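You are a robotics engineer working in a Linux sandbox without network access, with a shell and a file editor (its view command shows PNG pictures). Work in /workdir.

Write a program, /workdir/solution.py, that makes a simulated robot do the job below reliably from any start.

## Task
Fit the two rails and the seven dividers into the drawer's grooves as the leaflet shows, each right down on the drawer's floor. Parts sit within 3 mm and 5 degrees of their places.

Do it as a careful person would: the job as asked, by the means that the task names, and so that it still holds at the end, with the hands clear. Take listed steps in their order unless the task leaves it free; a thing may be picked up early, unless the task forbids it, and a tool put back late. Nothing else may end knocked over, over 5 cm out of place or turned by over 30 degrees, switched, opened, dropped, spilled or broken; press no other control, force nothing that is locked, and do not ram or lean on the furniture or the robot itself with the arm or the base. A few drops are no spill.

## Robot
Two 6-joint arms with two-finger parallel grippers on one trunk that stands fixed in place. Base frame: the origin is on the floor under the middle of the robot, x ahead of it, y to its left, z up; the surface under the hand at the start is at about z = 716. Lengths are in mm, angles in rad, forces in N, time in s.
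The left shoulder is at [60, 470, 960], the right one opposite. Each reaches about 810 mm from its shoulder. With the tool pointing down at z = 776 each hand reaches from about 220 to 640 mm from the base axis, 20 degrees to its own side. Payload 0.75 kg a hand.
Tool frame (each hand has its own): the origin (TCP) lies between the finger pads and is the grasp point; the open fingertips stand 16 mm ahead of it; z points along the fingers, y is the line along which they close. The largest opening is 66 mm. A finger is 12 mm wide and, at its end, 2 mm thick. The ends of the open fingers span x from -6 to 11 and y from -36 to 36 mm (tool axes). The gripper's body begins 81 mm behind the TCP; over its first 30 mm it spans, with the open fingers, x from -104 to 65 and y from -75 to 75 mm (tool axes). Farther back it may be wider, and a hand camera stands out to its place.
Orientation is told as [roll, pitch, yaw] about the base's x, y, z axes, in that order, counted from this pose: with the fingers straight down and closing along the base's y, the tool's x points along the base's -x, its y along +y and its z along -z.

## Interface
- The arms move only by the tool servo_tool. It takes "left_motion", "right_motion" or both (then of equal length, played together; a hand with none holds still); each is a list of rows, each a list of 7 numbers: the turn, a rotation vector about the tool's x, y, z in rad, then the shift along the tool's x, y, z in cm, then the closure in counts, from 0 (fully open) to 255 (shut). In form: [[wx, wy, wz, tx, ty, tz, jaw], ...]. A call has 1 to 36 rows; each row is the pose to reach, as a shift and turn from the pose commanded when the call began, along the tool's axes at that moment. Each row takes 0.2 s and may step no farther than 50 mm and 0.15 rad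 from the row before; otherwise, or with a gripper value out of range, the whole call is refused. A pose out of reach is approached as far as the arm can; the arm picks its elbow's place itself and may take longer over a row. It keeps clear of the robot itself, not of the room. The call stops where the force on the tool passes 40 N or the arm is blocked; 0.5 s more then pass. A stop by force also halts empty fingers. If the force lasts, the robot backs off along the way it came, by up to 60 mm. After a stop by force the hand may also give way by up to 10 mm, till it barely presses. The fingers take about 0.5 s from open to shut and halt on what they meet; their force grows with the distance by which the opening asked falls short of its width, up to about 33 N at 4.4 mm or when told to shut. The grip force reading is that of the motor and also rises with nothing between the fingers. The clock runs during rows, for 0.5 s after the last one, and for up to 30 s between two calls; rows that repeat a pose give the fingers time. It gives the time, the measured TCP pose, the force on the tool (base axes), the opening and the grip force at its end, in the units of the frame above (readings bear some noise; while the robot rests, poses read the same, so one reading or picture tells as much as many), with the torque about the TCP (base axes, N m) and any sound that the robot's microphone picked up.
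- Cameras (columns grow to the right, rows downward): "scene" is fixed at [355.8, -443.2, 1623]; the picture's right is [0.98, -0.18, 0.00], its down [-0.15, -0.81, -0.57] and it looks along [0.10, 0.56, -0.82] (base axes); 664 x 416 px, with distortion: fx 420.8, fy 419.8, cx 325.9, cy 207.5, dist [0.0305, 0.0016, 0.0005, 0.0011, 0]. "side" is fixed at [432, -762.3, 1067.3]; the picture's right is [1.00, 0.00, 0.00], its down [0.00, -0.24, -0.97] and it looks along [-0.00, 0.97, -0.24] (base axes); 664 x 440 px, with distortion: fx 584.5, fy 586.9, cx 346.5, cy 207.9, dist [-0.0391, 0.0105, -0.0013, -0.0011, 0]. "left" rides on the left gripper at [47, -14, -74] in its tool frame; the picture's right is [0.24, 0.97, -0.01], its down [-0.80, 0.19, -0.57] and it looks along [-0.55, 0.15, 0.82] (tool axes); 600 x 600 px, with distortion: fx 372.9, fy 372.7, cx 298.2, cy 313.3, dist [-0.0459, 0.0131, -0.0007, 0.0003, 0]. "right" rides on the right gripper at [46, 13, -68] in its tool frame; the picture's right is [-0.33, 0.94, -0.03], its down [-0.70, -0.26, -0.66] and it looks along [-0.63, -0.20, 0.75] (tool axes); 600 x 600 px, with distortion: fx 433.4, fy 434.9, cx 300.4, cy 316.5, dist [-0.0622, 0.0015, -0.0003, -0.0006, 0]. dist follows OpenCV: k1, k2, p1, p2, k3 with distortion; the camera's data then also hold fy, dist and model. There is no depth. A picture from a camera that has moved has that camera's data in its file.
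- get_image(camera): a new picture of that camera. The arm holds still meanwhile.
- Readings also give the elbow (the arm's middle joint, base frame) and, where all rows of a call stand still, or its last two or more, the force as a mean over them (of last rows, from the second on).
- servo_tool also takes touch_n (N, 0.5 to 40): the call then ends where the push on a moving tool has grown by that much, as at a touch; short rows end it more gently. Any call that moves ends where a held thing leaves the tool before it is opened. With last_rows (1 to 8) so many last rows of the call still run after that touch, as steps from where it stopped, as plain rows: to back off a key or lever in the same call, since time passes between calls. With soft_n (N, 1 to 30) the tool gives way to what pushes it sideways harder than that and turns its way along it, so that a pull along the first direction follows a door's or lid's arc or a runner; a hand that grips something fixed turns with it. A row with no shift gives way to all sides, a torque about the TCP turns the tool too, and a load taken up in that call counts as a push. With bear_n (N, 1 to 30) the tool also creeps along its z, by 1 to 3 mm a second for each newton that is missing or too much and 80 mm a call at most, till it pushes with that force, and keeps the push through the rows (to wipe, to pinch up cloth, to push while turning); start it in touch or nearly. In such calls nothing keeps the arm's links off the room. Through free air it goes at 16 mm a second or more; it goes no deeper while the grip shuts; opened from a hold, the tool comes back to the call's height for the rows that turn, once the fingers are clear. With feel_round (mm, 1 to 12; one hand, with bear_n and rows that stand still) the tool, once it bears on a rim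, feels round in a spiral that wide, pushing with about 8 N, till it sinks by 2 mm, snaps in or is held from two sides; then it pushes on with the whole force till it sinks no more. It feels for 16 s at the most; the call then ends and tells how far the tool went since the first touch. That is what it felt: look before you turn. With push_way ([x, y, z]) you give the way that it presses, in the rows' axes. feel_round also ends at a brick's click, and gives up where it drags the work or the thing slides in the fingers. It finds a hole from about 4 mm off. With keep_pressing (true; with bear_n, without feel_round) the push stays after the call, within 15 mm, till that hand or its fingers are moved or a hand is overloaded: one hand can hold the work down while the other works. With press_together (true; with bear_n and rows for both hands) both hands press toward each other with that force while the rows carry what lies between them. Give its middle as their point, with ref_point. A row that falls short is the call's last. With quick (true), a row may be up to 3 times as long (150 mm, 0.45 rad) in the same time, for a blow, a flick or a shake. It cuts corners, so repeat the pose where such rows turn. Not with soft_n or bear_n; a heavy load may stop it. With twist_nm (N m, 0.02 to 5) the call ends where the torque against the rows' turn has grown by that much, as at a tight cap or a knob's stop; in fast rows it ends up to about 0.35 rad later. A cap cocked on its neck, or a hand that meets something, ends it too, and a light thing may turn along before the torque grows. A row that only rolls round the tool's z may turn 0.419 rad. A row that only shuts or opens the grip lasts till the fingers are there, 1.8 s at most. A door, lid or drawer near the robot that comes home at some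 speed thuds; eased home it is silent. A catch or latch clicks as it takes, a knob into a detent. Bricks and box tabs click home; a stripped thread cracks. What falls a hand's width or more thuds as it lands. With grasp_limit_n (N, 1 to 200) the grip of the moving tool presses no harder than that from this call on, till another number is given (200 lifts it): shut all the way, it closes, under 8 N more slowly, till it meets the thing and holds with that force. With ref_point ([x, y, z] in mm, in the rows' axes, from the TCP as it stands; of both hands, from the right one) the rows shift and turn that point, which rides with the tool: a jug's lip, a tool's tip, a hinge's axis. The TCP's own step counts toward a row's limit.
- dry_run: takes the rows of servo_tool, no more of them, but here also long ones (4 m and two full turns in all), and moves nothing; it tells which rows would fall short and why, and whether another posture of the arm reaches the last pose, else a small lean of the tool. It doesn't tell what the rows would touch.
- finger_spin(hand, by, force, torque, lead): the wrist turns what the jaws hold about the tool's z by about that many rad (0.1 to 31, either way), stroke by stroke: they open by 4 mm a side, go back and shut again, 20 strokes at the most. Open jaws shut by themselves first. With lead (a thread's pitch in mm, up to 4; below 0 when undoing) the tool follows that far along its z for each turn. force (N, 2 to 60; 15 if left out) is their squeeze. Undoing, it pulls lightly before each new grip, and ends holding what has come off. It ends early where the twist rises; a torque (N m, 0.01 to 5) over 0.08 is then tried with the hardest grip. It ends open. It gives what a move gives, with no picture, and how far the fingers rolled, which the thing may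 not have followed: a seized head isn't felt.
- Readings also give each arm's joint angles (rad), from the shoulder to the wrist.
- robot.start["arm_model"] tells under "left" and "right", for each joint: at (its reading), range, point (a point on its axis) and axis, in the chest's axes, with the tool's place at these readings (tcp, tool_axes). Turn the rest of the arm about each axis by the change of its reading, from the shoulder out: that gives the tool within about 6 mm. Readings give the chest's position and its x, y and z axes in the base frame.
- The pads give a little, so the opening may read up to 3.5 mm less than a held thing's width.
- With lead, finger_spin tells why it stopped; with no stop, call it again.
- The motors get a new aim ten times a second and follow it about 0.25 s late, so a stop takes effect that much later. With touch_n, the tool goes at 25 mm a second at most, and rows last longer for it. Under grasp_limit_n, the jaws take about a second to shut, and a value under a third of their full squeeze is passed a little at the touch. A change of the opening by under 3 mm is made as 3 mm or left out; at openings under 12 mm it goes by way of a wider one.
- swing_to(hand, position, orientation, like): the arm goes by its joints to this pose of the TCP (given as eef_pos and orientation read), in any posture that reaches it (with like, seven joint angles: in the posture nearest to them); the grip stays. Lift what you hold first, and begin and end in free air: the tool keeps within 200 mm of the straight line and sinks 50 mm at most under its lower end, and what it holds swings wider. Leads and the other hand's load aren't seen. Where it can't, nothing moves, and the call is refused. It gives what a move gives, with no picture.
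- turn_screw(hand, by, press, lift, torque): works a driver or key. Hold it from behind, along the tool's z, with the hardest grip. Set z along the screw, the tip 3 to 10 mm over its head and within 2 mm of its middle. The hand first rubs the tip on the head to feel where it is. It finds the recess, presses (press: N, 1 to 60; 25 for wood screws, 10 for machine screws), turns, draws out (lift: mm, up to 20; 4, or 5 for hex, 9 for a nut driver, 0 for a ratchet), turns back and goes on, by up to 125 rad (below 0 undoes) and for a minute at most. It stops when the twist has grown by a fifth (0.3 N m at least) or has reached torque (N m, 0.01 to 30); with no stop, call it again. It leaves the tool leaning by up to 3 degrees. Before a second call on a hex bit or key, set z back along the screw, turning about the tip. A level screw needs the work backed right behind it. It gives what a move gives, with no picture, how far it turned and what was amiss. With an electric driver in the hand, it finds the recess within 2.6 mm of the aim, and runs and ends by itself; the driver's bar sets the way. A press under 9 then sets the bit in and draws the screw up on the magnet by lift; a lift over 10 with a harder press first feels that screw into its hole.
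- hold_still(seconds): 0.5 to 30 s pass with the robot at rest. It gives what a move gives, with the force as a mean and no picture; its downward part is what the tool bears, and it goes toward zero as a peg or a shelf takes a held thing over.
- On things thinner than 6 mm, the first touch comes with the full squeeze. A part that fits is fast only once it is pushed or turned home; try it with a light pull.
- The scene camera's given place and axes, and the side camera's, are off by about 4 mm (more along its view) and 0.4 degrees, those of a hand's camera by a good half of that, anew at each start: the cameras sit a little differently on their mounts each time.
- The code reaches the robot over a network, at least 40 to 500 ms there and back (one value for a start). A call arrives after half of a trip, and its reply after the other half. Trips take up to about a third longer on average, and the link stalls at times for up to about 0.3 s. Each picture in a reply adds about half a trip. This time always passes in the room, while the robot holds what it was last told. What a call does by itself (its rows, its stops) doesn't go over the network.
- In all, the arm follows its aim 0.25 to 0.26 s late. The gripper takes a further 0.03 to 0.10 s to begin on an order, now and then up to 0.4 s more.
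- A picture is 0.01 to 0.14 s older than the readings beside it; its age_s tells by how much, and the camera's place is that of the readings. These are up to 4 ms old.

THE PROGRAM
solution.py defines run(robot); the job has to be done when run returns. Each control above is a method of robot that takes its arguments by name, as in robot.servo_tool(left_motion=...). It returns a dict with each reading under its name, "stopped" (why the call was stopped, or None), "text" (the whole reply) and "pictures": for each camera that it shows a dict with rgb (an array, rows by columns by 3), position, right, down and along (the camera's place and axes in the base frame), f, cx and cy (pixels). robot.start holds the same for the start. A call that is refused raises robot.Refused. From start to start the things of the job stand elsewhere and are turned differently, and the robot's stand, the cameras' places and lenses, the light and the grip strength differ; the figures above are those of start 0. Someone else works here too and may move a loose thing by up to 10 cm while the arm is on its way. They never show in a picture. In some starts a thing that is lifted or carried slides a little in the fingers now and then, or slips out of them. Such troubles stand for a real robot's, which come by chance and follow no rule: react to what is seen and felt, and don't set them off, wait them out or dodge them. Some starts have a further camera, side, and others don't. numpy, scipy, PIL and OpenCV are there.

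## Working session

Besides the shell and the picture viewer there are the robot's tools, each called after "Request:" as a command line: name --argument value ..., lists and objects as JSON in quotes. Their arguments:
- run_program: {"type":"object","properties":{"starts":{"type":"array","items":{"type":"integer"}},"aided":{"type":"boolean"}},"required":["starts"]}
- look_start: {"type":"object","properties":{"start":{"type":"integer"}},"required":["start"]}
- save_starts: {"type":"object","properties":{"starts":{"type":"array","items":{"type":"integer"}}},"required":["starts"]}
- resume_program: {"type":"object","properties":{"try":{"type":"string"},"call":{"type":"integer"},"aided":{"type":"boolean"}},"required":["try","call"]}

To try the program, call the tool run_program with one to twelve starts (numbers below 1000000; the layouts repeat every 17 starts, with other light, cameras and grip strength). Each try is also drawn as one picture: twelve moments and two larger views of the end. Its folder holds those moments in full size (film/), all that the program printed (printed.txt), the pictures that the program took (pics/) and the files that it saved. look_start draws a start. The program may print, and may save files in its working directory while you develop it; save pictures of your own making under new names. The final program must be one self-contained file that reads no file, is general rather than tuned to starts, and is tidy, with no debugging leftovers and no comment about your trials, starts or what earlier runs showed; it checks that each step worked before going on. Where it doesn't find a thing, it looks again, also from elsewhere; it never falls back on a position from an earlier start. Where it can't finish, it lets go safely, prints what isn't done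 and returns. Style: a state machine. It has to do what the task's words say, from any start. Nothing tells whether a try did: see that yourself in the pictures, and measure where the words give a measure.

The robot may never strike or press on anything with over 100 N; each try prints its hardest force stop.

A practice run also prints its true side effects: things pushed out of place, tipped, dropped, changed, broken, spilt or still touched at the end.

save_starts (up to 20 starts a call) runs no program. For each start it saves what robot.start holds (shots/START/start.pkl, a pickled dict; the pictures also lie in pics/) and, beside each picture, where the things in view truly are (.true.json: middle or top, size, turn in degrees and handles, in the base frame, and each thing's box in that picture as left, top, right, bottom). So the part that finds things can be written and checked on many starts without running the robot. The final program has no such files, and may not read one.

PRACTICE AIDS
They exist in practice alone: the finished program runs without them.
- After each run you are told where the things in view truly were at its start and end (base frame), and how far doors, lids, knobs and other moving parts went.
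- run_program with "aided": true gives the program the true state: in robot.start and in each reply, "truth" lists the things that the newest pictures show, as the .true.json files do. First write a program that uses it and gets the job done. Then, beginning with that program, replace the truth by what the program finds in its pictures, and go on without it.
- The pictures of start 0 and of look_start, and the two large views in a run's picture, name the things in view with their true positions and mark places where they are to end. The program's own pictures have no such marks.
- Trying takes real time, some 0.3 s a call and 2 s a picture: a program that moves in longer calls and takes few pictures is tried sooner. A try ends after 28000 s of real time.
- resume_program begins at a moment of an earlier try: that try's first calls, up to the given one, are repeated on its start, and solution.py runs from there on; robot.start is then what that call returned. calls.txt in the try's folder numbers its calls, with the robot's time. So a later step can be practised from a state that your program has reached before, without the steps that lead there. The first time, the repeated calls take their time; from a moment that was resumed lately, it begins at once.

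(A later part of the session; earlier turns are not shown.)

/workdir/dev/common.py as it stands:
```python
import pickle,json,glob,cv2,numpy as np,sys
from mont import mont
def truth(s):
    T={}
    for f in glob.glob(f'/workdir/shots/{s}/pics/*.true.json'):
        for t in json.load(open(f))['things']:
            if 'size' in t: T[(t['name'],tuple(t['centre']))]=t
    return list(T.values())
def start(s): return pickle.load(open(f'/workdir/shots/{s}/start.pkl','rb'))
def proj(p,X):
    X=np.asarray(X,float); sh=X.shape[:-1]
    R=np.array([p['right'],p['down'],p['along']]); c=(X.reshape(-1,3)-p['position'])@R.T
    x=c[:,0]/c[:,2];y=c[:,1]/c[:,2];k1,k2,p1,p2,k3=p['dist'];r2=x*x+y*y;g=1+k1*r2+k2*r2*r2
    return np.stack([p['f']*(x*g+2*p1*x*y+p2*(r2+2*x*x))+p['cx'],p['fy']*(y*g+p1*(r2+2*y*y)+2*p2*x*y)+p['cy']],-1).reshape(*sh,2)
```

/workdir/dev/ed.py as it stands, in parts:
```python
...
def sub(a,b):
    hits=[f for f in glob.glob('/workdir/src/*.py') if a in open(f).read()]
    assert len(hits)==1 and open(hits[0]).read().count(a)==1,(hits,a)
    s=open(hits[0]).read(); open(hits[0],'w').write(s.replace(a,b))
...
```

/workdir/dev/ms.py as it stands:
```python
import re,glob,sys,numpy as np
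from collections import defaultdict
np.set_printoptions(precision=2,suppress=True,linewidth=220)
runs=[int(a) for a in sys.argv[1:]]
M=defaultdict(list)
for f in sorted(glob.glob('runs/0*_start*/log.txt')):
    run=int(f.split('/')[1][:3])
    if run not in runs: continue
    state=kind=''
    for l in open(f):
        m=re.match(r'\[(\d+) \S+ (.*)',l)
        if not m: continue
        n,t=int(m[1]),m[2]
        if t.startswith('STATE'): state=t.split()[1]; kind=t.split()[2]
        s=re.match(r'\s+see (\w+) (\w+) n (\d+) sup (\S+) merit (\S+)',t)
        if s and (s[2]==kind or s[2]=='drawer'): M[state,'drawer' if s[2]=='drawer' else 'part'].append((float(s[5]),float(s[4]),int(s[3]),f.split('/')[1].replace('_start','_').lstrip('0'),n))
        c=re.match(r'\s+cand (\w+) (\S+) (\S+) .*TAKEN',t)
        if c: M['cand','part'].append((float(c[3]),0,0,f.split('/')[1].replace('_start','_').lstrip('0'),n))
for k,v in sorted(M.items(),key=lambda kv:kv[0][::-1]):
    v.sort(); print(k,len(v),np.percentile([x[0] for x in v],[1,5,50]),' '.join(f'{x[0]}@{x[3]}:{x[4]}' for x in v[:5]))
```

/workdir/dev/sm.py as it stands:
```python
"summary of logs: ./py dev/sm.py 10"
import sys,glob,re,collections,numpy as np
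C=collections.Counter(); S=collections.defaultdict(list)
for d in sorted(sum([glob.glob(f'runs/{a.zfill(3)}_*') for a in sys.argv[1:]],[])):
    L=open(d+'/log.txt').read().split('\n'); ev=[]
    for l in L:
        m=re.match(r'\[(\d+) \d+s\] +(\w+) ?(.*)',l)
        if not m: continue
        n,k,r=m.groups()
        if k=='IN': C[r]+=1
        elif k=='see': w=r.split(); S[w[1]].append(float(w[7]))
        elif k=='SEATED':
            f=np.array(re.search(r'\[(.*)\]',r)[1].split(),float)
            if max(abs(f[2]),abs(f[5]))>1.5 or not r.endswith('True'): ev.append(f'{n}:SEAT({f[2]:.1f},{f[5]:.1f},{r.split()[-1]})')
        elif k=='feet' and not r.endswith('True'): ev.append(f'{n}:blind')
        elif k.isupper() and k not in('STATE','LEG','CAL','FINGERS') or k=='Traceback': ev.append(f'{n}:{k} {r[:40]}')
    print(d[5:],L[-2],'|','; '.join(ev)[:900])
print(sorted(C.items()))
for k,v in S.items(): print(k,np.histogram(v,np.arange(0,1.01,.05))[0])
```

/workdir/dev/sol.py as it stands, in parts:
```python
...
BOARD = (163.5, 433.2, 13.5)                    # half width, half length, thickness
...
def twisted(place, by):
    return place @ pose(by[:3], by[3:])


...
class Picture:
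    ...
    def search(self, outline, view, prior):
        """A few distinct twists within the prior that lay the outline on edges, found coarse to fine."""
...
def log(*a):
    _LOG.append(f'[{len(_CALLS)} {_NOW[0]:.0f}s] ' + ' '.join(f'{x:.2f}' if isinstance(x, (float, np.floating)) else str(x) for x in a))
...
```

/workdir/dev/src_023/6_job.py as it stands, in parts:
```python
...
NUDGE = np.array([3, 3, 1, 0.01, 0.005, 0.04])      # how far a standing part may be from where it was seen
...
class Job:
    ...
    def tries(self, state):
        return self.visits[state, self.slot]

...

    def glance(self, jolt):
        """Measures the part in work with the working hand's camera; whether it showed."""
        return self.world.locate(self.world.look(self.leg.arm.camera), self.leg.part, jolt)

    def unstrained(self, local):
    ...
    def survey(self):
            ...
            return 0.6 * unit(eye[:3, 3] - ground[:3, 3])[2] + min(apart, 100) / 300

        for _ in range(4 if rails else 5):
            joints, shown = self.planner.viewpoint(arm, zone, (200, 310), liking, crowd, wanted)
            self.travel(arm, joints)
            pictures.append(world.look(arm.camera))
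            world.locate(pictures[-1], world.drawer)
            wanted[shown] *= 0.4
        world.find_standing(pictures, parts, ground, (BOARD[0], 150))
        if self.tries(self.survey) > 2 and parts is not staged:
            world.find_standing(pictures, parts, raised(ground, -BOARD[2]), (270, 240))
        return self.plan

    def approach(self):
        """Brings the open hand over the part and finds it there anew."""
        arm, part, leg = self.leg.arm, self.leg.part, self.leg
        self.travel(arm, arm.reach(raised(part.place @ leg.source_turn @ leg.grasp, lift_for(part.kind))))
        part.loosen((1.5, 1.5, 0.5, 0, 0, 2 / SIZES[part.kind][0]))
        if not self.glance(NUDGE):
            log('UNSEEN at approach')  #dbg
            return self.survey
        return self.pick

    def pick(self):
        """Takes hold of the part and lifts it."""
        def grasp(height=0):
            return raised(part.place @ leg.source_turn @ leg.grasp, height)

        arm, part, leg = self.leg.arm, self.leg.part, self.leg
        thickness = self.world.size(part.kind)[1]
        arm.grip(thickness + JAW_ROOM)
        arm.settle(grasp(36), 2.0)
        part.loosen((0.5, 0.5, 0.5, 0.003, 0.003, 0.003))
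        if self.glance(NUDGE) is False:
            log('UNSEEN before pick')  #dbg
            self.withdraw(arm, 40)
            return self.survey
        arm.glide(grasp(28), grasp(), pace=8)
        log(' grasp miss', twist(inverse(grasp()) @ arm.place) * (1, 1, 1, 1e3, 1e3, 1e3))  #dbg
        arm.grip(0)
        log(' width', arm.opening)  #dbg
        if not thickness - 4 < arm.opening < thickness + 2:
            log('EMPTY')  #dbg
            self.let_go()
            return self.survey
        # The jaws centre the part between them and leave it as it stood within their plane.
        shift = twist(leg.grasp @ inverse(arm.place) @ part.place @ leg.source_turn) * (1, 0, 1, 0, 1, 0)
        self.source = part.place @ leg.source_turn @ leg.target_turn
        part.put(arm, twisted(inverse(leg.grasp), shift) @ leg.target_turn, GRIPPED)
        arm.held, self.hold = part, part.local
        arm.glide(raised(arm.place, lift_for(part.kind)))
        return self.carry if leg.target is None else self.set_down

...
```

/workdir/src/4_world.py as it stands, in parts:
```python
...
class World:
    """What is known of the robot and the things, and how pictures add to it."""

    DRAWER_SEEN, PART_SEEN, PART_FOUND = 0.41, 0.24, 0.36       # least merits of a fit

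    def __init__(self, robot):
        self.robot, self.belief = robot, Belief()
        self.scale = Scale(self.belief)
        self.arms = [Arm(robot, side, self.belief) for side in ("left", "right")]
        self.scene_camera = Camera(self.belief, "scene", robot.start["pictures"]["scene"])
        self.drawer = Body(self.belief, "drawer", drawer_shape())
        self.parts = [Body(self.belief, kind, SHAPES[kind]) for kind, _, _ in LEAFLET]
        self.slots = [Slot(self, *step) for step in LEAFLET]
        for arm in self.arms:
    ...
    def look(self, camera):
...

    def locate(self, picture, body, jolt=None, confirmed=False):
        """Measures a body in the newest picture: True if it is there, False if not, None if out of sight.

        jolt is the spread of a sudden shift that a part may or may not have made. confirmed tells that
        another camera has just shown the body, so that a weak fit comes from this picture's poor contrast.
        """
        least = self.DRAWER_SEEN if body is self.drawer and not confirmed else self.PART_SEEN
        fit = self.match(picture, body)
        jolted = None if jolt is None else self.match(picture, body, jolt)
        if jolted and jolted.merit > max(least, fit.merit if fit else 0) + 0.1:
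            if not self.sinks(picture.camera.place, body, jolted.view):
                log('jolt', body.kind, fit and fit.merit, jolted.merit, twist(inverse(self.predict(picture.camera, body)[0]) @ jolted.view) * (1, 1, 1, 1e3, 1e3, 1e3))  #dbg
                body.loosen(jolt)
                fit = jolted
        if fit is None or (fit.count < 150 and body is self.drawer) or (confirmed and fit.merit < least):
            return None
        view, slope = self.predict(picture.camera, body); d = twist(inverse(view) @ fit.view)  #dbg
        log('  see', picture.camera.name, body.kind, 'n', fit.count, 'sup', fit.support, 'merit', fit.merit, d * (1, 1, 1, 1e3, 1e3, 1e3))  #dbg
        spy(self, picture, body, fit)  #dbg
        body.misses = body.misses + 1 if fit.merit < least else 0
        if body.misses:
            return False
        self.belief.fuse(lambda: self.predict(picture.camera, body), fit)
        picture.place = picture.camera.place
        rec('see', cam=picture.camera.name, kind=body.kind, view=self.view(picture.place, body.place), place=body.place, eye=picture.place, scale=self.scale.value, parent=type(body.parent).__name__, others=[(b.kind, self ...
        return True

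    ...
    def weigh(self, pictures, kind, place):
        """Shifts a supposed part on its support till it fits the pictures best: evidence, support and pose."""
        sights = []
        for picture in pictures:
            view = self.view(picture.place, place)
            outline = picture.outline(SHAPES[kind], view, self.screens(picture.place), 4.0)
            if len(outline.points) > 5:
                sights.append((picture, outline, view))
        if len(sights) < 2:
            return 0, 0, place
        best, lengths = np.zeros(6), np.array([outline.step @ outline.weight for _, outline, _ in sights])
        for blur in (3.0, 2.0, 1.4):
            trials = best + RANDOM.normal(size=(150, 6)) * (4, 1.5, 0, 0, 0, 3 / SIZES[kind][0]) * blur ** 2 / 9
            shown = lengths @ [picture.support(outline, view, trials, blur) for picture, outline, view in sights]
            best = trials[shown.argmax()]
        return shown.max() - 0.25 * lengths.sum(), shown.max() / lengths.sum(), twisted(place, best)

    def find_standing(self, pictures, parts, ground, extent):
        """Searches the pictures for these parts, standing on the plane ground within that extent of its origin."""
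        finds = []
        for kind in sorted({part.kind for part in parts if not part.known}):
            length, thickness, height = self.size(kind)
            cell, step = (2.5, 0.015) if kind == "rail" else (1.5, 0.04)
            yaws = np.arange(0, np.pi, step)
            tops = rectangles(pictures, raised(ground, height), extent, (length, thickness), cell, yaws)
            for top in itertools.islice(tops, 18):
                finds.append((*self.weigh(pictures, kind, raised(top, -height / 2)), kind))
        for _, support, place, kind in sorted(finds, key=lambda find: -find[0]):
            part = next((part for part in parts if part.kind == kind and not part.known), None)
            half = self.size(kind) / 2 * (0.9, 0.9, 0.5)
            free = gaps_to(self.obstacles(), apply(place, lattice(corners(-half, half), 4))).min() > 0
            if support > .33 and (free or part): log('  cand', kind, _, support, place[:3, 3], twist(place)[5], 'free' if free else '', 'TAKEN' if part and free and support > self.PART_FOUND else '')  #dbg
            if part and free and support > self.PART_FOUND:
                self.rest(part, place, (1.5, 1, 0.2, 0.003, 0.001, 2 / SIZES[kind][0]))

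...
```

```bash
cd /workdir && ./py - <<'E'
def rep(f,a,b):
    f='/workdir/src/'+f; s=open(f).read(); assert s.count(a)==1,(f,a,s.count(a)); open(f,'w').write(s.replace(a,b))
W,J='4_world.py','6_job.py'
rep(W,"def locate(self, picture, body, jolt=None, confirmed=False):","def locate(self, picture, body, jolt=None, confirmed=False, allowance=0.0):")
rep(W,"""picture's poor contrast.
        \"\"\"
        least = self.DRAWER_SEEN if body is self.drawer and not confirmed else self.PART_SEEN
""","""picture's poor contrast.
        allowance is taken off the merit that a part's fit needs.
        \"\"\"
        least = self.DRAWER_SEEN if body is self.drawer and not confirmed else self.PART_SEEN - allowance
""")
rep(W,"return shown.max() - 0.25 * lengths.sum(), shown.max() / lengths.sum(), twisted(place, best)",
      "return shown.max() - 0.25 * lengths.sum(), shown.max() / max(lengths.sum(), self.OUTLINE), twisted(place, best)")
rep(W,"""0.36       # least merits of a fit
""","""0.36       # least merits of a fit
    OUTLINE = 600.0                                             # the length of edges that a find should rest on
""")
rep(W,"def find_standing(self, pictures, parts, ground, extent):","def find_standing(self, pictures, parts, ground, extent, allowance):")
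rep(W,"            if part and free and support > self.PART_FOUND:\n","            if part and free and support > self.PART_FOUND - allowance:\n")
rep(W,"if support > .33 and (free or part)","if support > .33 - allowance and (free or part)")
rep(W,"support > self.PART_FOUND else","support > self.PART_FOUND - allowance else")
rep(J,'''    def glance(self, jolt):
        """Measures the part in work with the working hand's camera; whether it showed."""
        return self.world.locate(self.world.look(self.leg.arm.camera), self.leg.part, jolt)
''','''    def glance(self, jolt, allowance=0.0):
        """Measures the part in work with the working hand's camera; whether it showed."""
        return self.world.locate(self.world.look(self.leg.arm.camera), self.leg.part, jolt, allowance=allowance)

    @property
    def faintness(self):
        """How much fainter than usual a standing part may show, once it has had to be sought again."""
        return 0.05 * np.clip(self.tries(self.survey) - 1, 0, 2)
''')
rep(J,"ground, (BOARD[0], 150))","ground, (BOARD[0], 150), self.faintness)")
rep(J,"-BOARD[2]), (270, 240))","-BOARD[2]), (270, 240), 0.0)")
rep(J,"        if not self.glance(NUDGE):\n","        if not self.glance(NUDGE, self.faintness):\n")
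rep(J,"        if self.glance(NUDGE) is False:\n","        if self.glance(NUDGE, self.faintness) is False and not self.faintness:\n")
E
grep -n 'find_standing\|def locate\|glance' dev/mock.py dev/repeat.py dev/faults*.py dev/droptest.py; ./py - <<'E'
import re,glob,numpy as np
from collections import defaultdict
R=[]
for f in sorted(glob.glob('runs/0[12]*_start*/log.txt')):
    if int(f.split('/')[1][:3]) not in (12,14,19,22,24): continue
    M=defaultdict(list); state=''
    for l in open(f):
        if '] STATE' in l: state=l.split()[3]
        s=re.search(r'see (\w+) drawer n (\d+) sup (\S+) merit (\S+)',l)
        if s and s[1]!='scene': M[s[1]].append(float(s[4]))
    for c,v in M.items(): R.append((round(float(np.median(v)),2),f.split('/')[1][4:],int(f.split('start')[1].split('/')[0])%17,c))
print(sorted(R)[:10]); print(np.mean([r[0] for r in R]),np.std([r[0] for r in R]))
E
```

```text
dev/mock.py:31:def locate(s,p,b,jolt=None,confirmed=False):
dev/mock.py:35:def find_standing(s,pics,parts,*a):
dev/mock.py:40:World.look,World.locate,World.find_drawer,World.find_standing,World.sight_fingers=look,locate,find_drawer,find_standing,lambda *a:0
[(0.51, 'start161', 8, 'left'), (0.55, 'start108', 6, 'left'), (0.55, 'start316', 10, 'right'), (0.56, 'start104', 2, 'left'), (0.56, 'start115', 13, 'left'), (0.56, 'start183', 13, 'left'), (0.57, 'start105', 3, 'left'), (0.57, 'start152', 16, 'left'), (0.57, 'start310', 4, 'left'), (0.58, 'start165', 12, 'left')]
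0.6322448979591837 0.03871746460973284
```

```bash
cd /workdir && sed -i 's/def locate(s,p,b,jolt=None,confirmed=False):/def locate(s,p,b,jolt=None,confirmed=False,allowance=0):/' dev/mock.py && ./build final && awk 'length>120{print FNR": "length}' solution.py; ./build && timeout 300 ./py dev/mock.py 13 2>&1 | tail -3
```

```text
1815 solution.py
1886 solution.py
13: All parts are fitted.
   717 s cpu 39 r2l0.05 r1l0.05 l2r1.55D l2l0.02 l5r0.05 s1r1.55D s1l0.02 s3r0.48 s5r0.02 m2r1.65D m2l0.02 m4r0.17
```

Request:
run_program --starts '[353,183,370,387,404,421]' --aided false

```text
start 353: the program ran to its end; ended at 1211 s after 535 calls; force stops 0; side effects: none; picture: runs/025_start353/film.png
truly, at the start (base frame, mm): grooved rail middle [350.0, 344.0, 764.0], turned 162.0 degrees; grooved rail middle [372.0, 410.0, 764.0], turned -20.0 degrees; long divider middle [254.0, -173.0, 764.0], turned 88.0 degrees; long divider middle [252.0, -226.0, 764.0], turned 88.0 degrees; short divider middle [398.0, -202.0, 764.0], turned 71.0 degrees; short divider middle [404.0, -232.0, 764.0], turned 88.0 degrees; short divider middle [397.0, -308.0, 764.0], turned 105.0 degrees; medium divider middle [249.0, -301.0, 764.0], turned 88.0 degrees; medium divider middle [248.0, -334.0, 764.0], turned 88.0 degrees; cutlery drawer middle [347.0, 87.0, 788.0], turned -92.0 degrees; drawer job board middle [346.0, 64.0, 738.0], turned -92.0 degrees; drawer leaflet middle [617.0, 54.0, 927.0], turned -92.0 degrees; drawer leaflet riser middle [619.0, 54.0, 760.0], turned -92.0 degrees
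truly, at the end (base frame, mm): grooved rail middle [321.0, 64.0, 774.0], turned 88.0 degrees; grooved rail middle [388.0, 62.0, 774.0], turned -92.0 degrees; long divider middle [271.0, 115.0, 774.0], turned -92.0 degrees; long divider middle [266.0, -32.0, 774.0], turned -92.0 degrees; short divider middle [354.0, 63.0, 774.0], turned 88.0 degrees; short divider middle [351.0, -35.0, 774.0], turned 88.0 degrees; short divider middle [358.0, 161.0, 774.0], turned -92.0 degrees; medium divider middle [432.0, 109.0, 774.0], turned -92.0 degrees; medium divider middle [429.0, 12.0, 774.0], turned -92.0 degrees; cutlery drawer middle [347.0, 87.0, 788.0], turned -92.0 degrees; work light switch middle [24.0, -612.0, 1072.0], turned to 25.0 degrees (shut -25.0, open 25.0); drawer job board middle [346.0, 64.0, 738.0], turned -92.0 degrees
truly, parts that move: work light switch turns from -25 (shut) to 25 (open) degrees: 25 at the start, 25 to 25 on the way, 25 at the end
All parts are fitted.

start 183: the program ran to its end; ended at 1260 s after 515 calls; force stops 0; side effects: none; picture: runs/025_start183/film.png
truly, at the start (base frame, mm): grooved rail middle [350.0, 344.0, 764.0], turned 162.0 degrees; grooved rail middle [372.0, 410.0, 764.0], turned -20.0 degrees; long divider middle [254.0, -173.0, 764.0], turned 88.0 degrees; long divider middle [252.0, -226.0, 764.0], turned 88.0 degrees; short divider middle [398.0, -202.0, 764.0], turned 71.0 degrees; short divider middle [404.0, -232.0, 764.0], turned 88.0 degrees; short divider middle [397.0, -308.0, 764.0], turned 105.0 degrees; medium divider middle [249.0, -301.0, 764.0], turned 88.0 degrees; medium divider middle [248.0, -334.0, 764.0], turned 88.0 degrees; cutlery drawer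 middle [347.0, 87.0, 788.0], turned -92.0 degrees; drawer job board middle [346.0, 64.0, 738.0], turned -92.0 degrees; drawer leaflet middle [617.0, 54.0, 927.0], turned -92.0 degrees; drawer leaflet riser middle [619.0, 54.0, 760.0], turned -92.0 degrees
truly, at the end (base frame, mm): grooved rail middle [321.0, 64.0, 774.0], turned 88.0 degrees; grooved rail middle [388.0, 62.0, 774.0], turned -92.0 degrees; long divider middle [271.0, 115.0, 774.0], turned 88.0 degrees; long divider middle [266.0, -32.0, 774.0], turned 88.0 degrees; short divider middle [355.0, 63.0, 774.0], turned 88.0 degrees; short divider middle [351.0, -35.0, 774.0], turned 88.0 degrees; short divider middle [358.0, 161.0, 774.0], turned -92.0 degrees; medium divider middle [432.0, 109.0, 774.0], turned -92.0 degrees; medium divider middle [428.0, 12.0, 774.0], turned -92.0 degrees; cutlery drawer middle [347.0, 87.0, 788.0], turned -92.0 degrees; drawer job board middle [346.0, 64.0, 738.0], turned -92.0 degrees
truly, parts that move: work light switch turns from -25 (shut) to 25 (open) degrees: 25 at the start, 25 to 25 on the way, 25 at the end
All parts are fitted.

start 370: the program ran to its end; ended at 1099 s after 499 calls; force stops 0; side effects: none; picture: runs/025_start370/film.png
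truly, at the start (base frame, mm): grooved rail middle [350.0, 344.0, 764.0], turned 162.0 degrees; grooved rail middle [373.0, 410.0, 764.0], turned -20.0 degrees; long divider middle [254.0, -173.0, 764.0], turned 88.0 degrees; long divider middle [252.0, -227.0, 764.0], turned 88.0 degrees; short divider middle [398.0, -202.0, 764.0], turned 71.0 degrees; short divider middle [404.0, -232.0, 764.0], turned 88.0 degrees; short divider middle [397.0, -308.0, 764.0], turned 105.0 degrees; medium divider middle [248.0, -301.0, 764.0], turned 88.0 degrees; medium divider middle [248.0, -334.0, 764.0], turned 88.0 degrees; cutlery drawer middle [347.0, 87.0, 788.0], turned -92.0 degrees; drawer job board middle [346.0, 64.0, 738.0], turned -92.0 degrees; drawer leaflet middle [618.0, 54.0, 927.0], turned -92.0 degrees; drawer leaflet riser middle [619.0, 54.0, 760.0], turned -92.0 degrees
truly, at the end (base frame, mm): grooved rail middle [321.0, 64.0, 774.0], turned 88.0 degrees; grooved rail middle [388.0, 62.0, 774.0], turned -92.0 degrees; long divider middle [271.0, 115.0, 774.0], turned 88.0 degrees; long divider middle [266.0, -31.0, 774.0], turned 87.0 degrees; short divider middle [355.0, 63.0, 774.0], turned 88.0 degrees; short divider middle [351.0, -35.0, 774.0], turned 88.0 degrees; short divider middle [358.0, 161.0, 774.0], turned -92.0 degrees; medium divider middle [432.0, 109.0, 774.0], turned -92.0 degrees; medium divider middle [429.0, 12.0, 774.0], turned -92.0 degrees; cutlery drawer middle [347.0, 87.0, 788.0], turned -92.0 degrees; work light switch middle [23.0, -612.0, 1072.0], turned to 25.0 degrees (shut -25.0, open 25.0); drawer job board middle [346.0, 64.0, 738.0], turned -92.0 degrees
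truly, parts that move: work light switch turns from -25 (shut) to 25 (open) degrees: 25 at the start, 25 to 25 on the way, 25 at the end
All parts are fitted.

start 387: the program ran to its end; ended at 946 s after 465 calls; force stops 0; side effects: none; picture: runs/025_start387/film.png
truly, at the start (base frame, mm): grooved rail middle [350.0, 344.0, 764.0], turned 162.0 degrees; grooved rail middle [373.0, 410.0, 764.0], turned -20.0 degrees; long divider middle [254.0, -173.0, 764.0], turned 88.0 degrees; long divider middle [252.0, -227.0, 764.0], turned 88.0 degrees; short divider middle [398.0, -202.0, 764.0], turned 71.0 degrees; short divider middle [404.0, -232.0, 764.0], turned 88.0 degrees; short divider middle [397.0, -308.0, 764.0], turned 105.0 degrees; medium divider middle [248.0, -301.0, 764.0], turned 88.0 degrees; medium divider middle [248.0, -334.0, 764.0], turned 88.0 degrees; cutlery drawer middle [347.0, 87.0, 788.0], turned -92.0 degrees; drawer job board middle [346.0, 64.0, 738.0], turned -92.0 degrees; drawer leaflet middle [618.0, 54.0, 927.0], turned -92.0 degrees; drawer leaflet riser middle [619.0, 54.0, 760.0], turned -92.0 degrees
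truly, at the end (base frame, mm): grooved rail middle [321.0, 64.0, 774.0], turned 88.0 degrees; grooved rail middle [388.0, 62.0, 774.0], turned -92.0 degrees; long divider middle [271.0, 115.0, 774.0], turned -92.0 degrees; long divider middle [266.0, -32.0, 774.0], turned 88.0 degrees; short divider middle [355.0, 63.0, 774.0], turned 88.0 degrees; short divider middle [351.0, -35.0, 774.0], turned 89.0 degrees; short divider middle [358.0, 161.0, 774.0], turned -92.0 degrees; medium divider middle [433.0, 109.0, 774.0], turned -92.0 degrees; medium divider middle [429.0, 12.0, 774.0], turned -92.0 degrees; cutlery drawer middle [347.0, 87.0, 788.0], turned -92.0 degrees; work light switch middle [23.0, -612.0, 1072.0], turned to 25.0 degrees (shut -25.0, open 25.0); drawer job board middle [346.0, 64.0, 738.0], turned -92.0 degrees
truly, parts that move: work light switch turns from -25 (shut) to 25 (open) degrees: 25 at the start, 25 to 25 on the way, 25 at the end
All parts are fitted.

start 404: the program ran to its end; ended at 1107 s after 471 calls; force stops 0; side effects: none; picture: runs/025_start404/film.png
truly, at the start (base frame, mm): grooved rail middle [350.0, 344.0, 764.0], turned 162.0 degrees; grooved rail middle [373.0, 410.0, 764.0], turned -20.0 degrees; long divider middle [254.0, -173.0, 764.0], turned 88.0 degrees; long divider middle [252.0, -227.0, 764.0], turned 88.0 degrees; short divider middle [398.0, -202.0, 764.0], turned 71.0 degrees; short divider middle [404.0, -232.0, 764.0], turned 88.0 degrees; short divider middle [397.0, -308.0, 764.0], turned 105.0 degrees; medium divider middle [248.0, -301.0, 764.0], turned 88.0 degrees; medium divider middle [248.0, -334.0, 764.0], turned 88.0 degrees; cutlery drawer middle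 [347.0, 87.0, 788.0], turned -92.0 degrees; drawer job board middle [346.0, 64.0, 738.0], turned -92.0 degrees; drawer leaflet middle [618.0, 54.0, 927.0], turned -92.0 degrees; drawer leaflet riser middle [619.0, 54.0, 760.0], turned -92.0 degrees
truly, at the end (base frame, mm): grooved rail middle [321.0, 65.0, 774.0], turned 88.0 degrees; grooved rail middle [388.0, 62.0, 774.0], turned -92.0 degrees; long divider middle [271.0, 115.0, 774.0], turned -92.0 degrees; long divider middle [266.0, -31.0, 774.0], turned 88.0 degrees; short divider middle [355.0, 63.0, 774.0], turned 87.0 degrees; short divider middle [351.0, -34.0, 774.0], turned 87.0 degrees; short divider middle [358.0, 161.0, 774.0], turned -93.0 degrees; medium divider middle [432.0, 109.0, 774.0], turned -92.0 degrees; medium divider middle [429.0, 11.0, 774.0], turned -92.0 degrees; cutlery drawer middle [347.0, 87.0, 788.0], turned -92.0 degrees; drawer job board middle [346.0, 64.0, 738.0], turned -92.0 degrees
truly, parts that move: work light switch turns from -25 (shut) to 25 (open) degrees: 25 at the start, 25 to 25 on the way, 25 at the end
All parts are fitted.

start 421: the program ran to its end; ended at 1023 s after 483 calls; force stops 0; side effects: none; picture: runs/025_start421/film.png
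truly, at the start (base frame, mm): grooved rail middle [350.0, 344.0, 764.0], turned 162.0 degrees; grooved rail middle [373.0, 410.0, 764.0], turned -20.0 degrees; long divider middle [254.0, -173.0, 764.0], turned 88.0 degrees; long divider middle [252.0, -227.0, 764.0], turned 88.0 degrees; short divider middle [398.0, -202.0, 764.0], turned 71.0 degrees; short divider middle [404.0, -232.0, 764.0], turned 88.0 degrees; short divider middle [397.0, -308.0, 764.0], turned 105.0 degrees; medium divider middle [248.0, -301.0, 764.0], turned 88.0 degrees; medium divider middle [248.0, -334.0, 764.0], turned 88.0 degrees; cutlery drawer middle [347.0, 87.0, 788.0], turned -92.0 degrees; drawer job board middle [346.0, 64.0, 738.0], turned -92.0 degrees; drawer leaflet middle [618.0, 54.0, 927.0], turned -92.0 degrees; drawer leaflet riser middle [619.0, 54.0, 760.0], turned -92.0 degrees
truly, at the end (base frame, mm): grooved rail middle [321.0, 64.0, 774.0], turned 88.0 degrees; grooved rail middle [388.0, 62.0, 774.0], turned -92.0 degrees; long divider middle [271.0, 115.0, 774.0], turned -92.0 degrees; long divider middle [266.0, -32.0, 774.0], turned 88.0 degrees; short divider middle [355.0, 63.0, 774.0], turned 88.0 degrees; short divider middle [351.0, -35.0, 774.0], turned 89.0 degrees; short divider middle [358.0, 161.0, 774.0], turned -92.0 degrees; medium divider middle [433.0, 109.0, 774.0], turned -92.0 degrees; medium divider middle [430.0, 11.0, 774.0], turned -92.0 degrees; cutlery drawer middle [347.0, 87.0, 788.0], turned -92.0 degrees; drawer job board middle [346.0, 64.0, 738.0], turned -92.0 degrees; work light switch middle [23.0, -612.0, 1072.0], turned to 25.0 degrees (shut -25.0, open 25.0); drawer leaflet middle [618.0, 54.0, 927.0], turned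 -92.0 degrees
truly, parts that move: work light switch turns from -25 (shut) to 25 (open) degrees: 25 at the start, 25 to 25 on the way, 25 at the end
All parts are fitted.
```

```bash
cd /workdir && ./py dev/sm.py 25 | cut -c1-500 | head -8; ./py dev/ms.py 25 | grep part; grep -c 'STATE survey' runs/025_start*/log.txt; cp -r src dev/src_025
```

```text
025_start183 [515 1260s] real 1507.51 cpu 209.94 | 193:UNSEEN before pick; 210:UNSEEN before pick; 332:blind; 354:blind; 391:blind; 458:UNSEEN before pick; 501:blind
025_start353 [535 1211s] real 1468.83 cpu 216.69 | 201:UNSEEN before pick; 218:UNSEEN before pick; 459:UNSEEN before pick; 476:UNSEEN before pick
025_start370 [499 1099s] real 1385.35 cpu 185.11 | 317:blind; 423:UNSEEN before pick; 440:UNSEEN before pick
025_start387 [465 946s] real 1250.85 cpu 171.92 | 318:blind; 356:blind; 451:blind
025_start404 [471 1107s] real 1390.23 cpu 210.28 | 225:blind; 285:blind
025_start421 [483 1023s] real 1328.24 cpu 180.77 | 277:blind; 319:blind; 325:SEAT(2.4,1.3,True); 364:blind; 468:blind
[('long 0 0', 8), ('long 0 1.50', 4), ('long 1 0', 12), ('medium 0 0', 11), ('medium 0 2.50', 1), ('medium 1 0', 12), ('rail 0 0', 10), ('rail 0 1.50', 1), ('rail 0 2.50', 1), ('rail 1 0', 12), ('short 0 0', 3), ('short 0 1.50', 12), ('short 0 2.50', 3), ('short 1 0', 15), ('short 1 1.50', 3)]
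drawer [  0   0   0   0   0   1   4   3  10  36 133 340 177 175  65  26   2   1
('align', 'part') 120 [0.28 0.39 0.62] 0.2@25_183:331 0.27@25_370:296 0.32@25_370:469 0.36@25_387:435 0.37@25_370:157
('approach', 'part') 81 [0.31 0.34 0.5 ] 0.29@25_370:437 0.31@25_353:473 0.32@25_353:490 0.33@25_370:47 0.34@25_353:456
('cand', 'part') 82 [0.36 0.39 0.58] 0.35@25_370:453 0.36@25_353:213 0.37@25_353:136 0.38@25_370:435 0.39@25_183:205
('carry', 'part') 120 [0.34 0.4  0.64] 0.3@25_387:432 0.33@25_370:293 0.36@25_370:466 0.38@25_370:254 0.39@25_421:295
('check', 'part') 121 [0.34 0.37 0.52] 0.3@25_370:363 0.34@25_421:116 0.35@25_370:279 0.35@25_370:416 0.36@25_370:323
('enter_lead', 'part') 174 [0.35 0.38 0.59] 0.31@25_370:303 0.35@25_183:340 0.35@25_183:337 0.35@25_370:474 0.36@25_370:306
('enter_tail', 'part') 123 [0.38 0.42 0.6 ] 0.35@25_183:303 0.37@25_370:478 0.4@25_370:310 0.41@25_183:494 0.41@25_370:267
('lower', 'part') 215 [-0.    0.2   0.54] -0.29@25_387:317 -0.08@25_404:284 -0.02@25_421:276 0.1@25_421:363 0.11@25_421:318
('pick', 'part') 81 [0.18 0.21 0.52] 0.18@25_353:459 0.18@25_370:440 0.2@25_353:476 0.2@25_353:493 0.21@25_370:423
('set_down', 'part') 36 [0.32 0.34 0.47] 0.31@25_421:147 0.33@25_353:279 0.35@25_421:242 0.35@25_421:391 0.39@25_370:234
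runs/025_start183/log.txt:5
runs/025_start353/log.txt:6
runs/025_start370/log.txt:4
runs/025_start387/log.txt:2
runs/025_start404/log.txt:2
runs/025_start421/log.txt:2
```

```bash
cd /workdir && ./build final && cp solution.py dev/final_026.py && grep -cE '\b(log|rec|spy)\(|dbg|truth|open\(|imwrite|pickle' solution.py; awk 'length>120{print FNR": "length}' solution.py; diff dev/final_023.py solution.py
```

```text
1815 solution.py
0
981a982
>     OUTLINE = 600.0                                             # the length of edges that a find should rest on
1078c1079
<     def locate(self, picture, body, jolt=None, confirmed=False):
---
>     def locate(self, picture, body, jolt=None, confirmed=False, allowance=0.0):
1082a1084
>         allowance is taken off the merit that a part's fit needs.
1084c1086
<         least = self.DRAWER_SEEN if body is self.drawer and not confirmed else self.PART_SEEN
---
>         least = self.DRAWER_SEEN if body is self.drawer and not confirmed else self.PART_SEEN - allowance
1140c1142
<         return shown.max() - 0.25 * lengths.sum(), shown.max() / lengths.sum(), twisted(place, best)
---
>         return shown.max() - 0.25 * lengths.sum(), shown.max() / max(lengths.sum(), self.OUTLINE), twisted(place, best)
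1142c1144
<     def find_standing(self, pictures, parts, ground, extent):
---
>     def find_standing(self, pictures, parts, ground, extent, allowance):
1156c1158
<             if part and free and support > self.PART_FOUND:
---
>             if part and free and support > self.PART_FOUND - allowance:
1410c1412
<     def glance(self, jolt):
---
>     def glance(self, jolt, allowance=0.0):
1412c1414,1419
<         return self.world.locate(self.world.look(self.leg.arm.camera), self.leg.part, jolt)
---
>         return self.world.locate(self.world.look(self.leg.arm.camera), self.leg.part, jolt, allowance=allowance)
> 
>     @property
>     def faintness(self):
>         """How much fainter than usual a standing part may show, once it has had to be sought again."""
>         return 0.05 * np.clip(self.tries(self.survey) - 1, 0, 2)
1575c1582
<         world.find_standing(pictures, parts, ground, (BOARD[0], 150))
---
>         world.find_standing(pictures, parts, ground, (BOARD[0], 150), self.faintness)
1577c1584
<             world.find_standing(pictures, parts, raised(ground, -BOARD[2]), (270, 240))
---
>             world.find_standing(pictures, parts, raised(ground, -BOARD[2]), (270, 240), 0.0)
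1585c1592
<         if not self.glance(NUDGE):
---
>         if not self.glance(NUDGE, self.faintness):
1599c1606
<         if self.glance(NUDGE) is False:
---
>         if self.glance(NUDGE, self.faintness) is False and not self.faintness:
```

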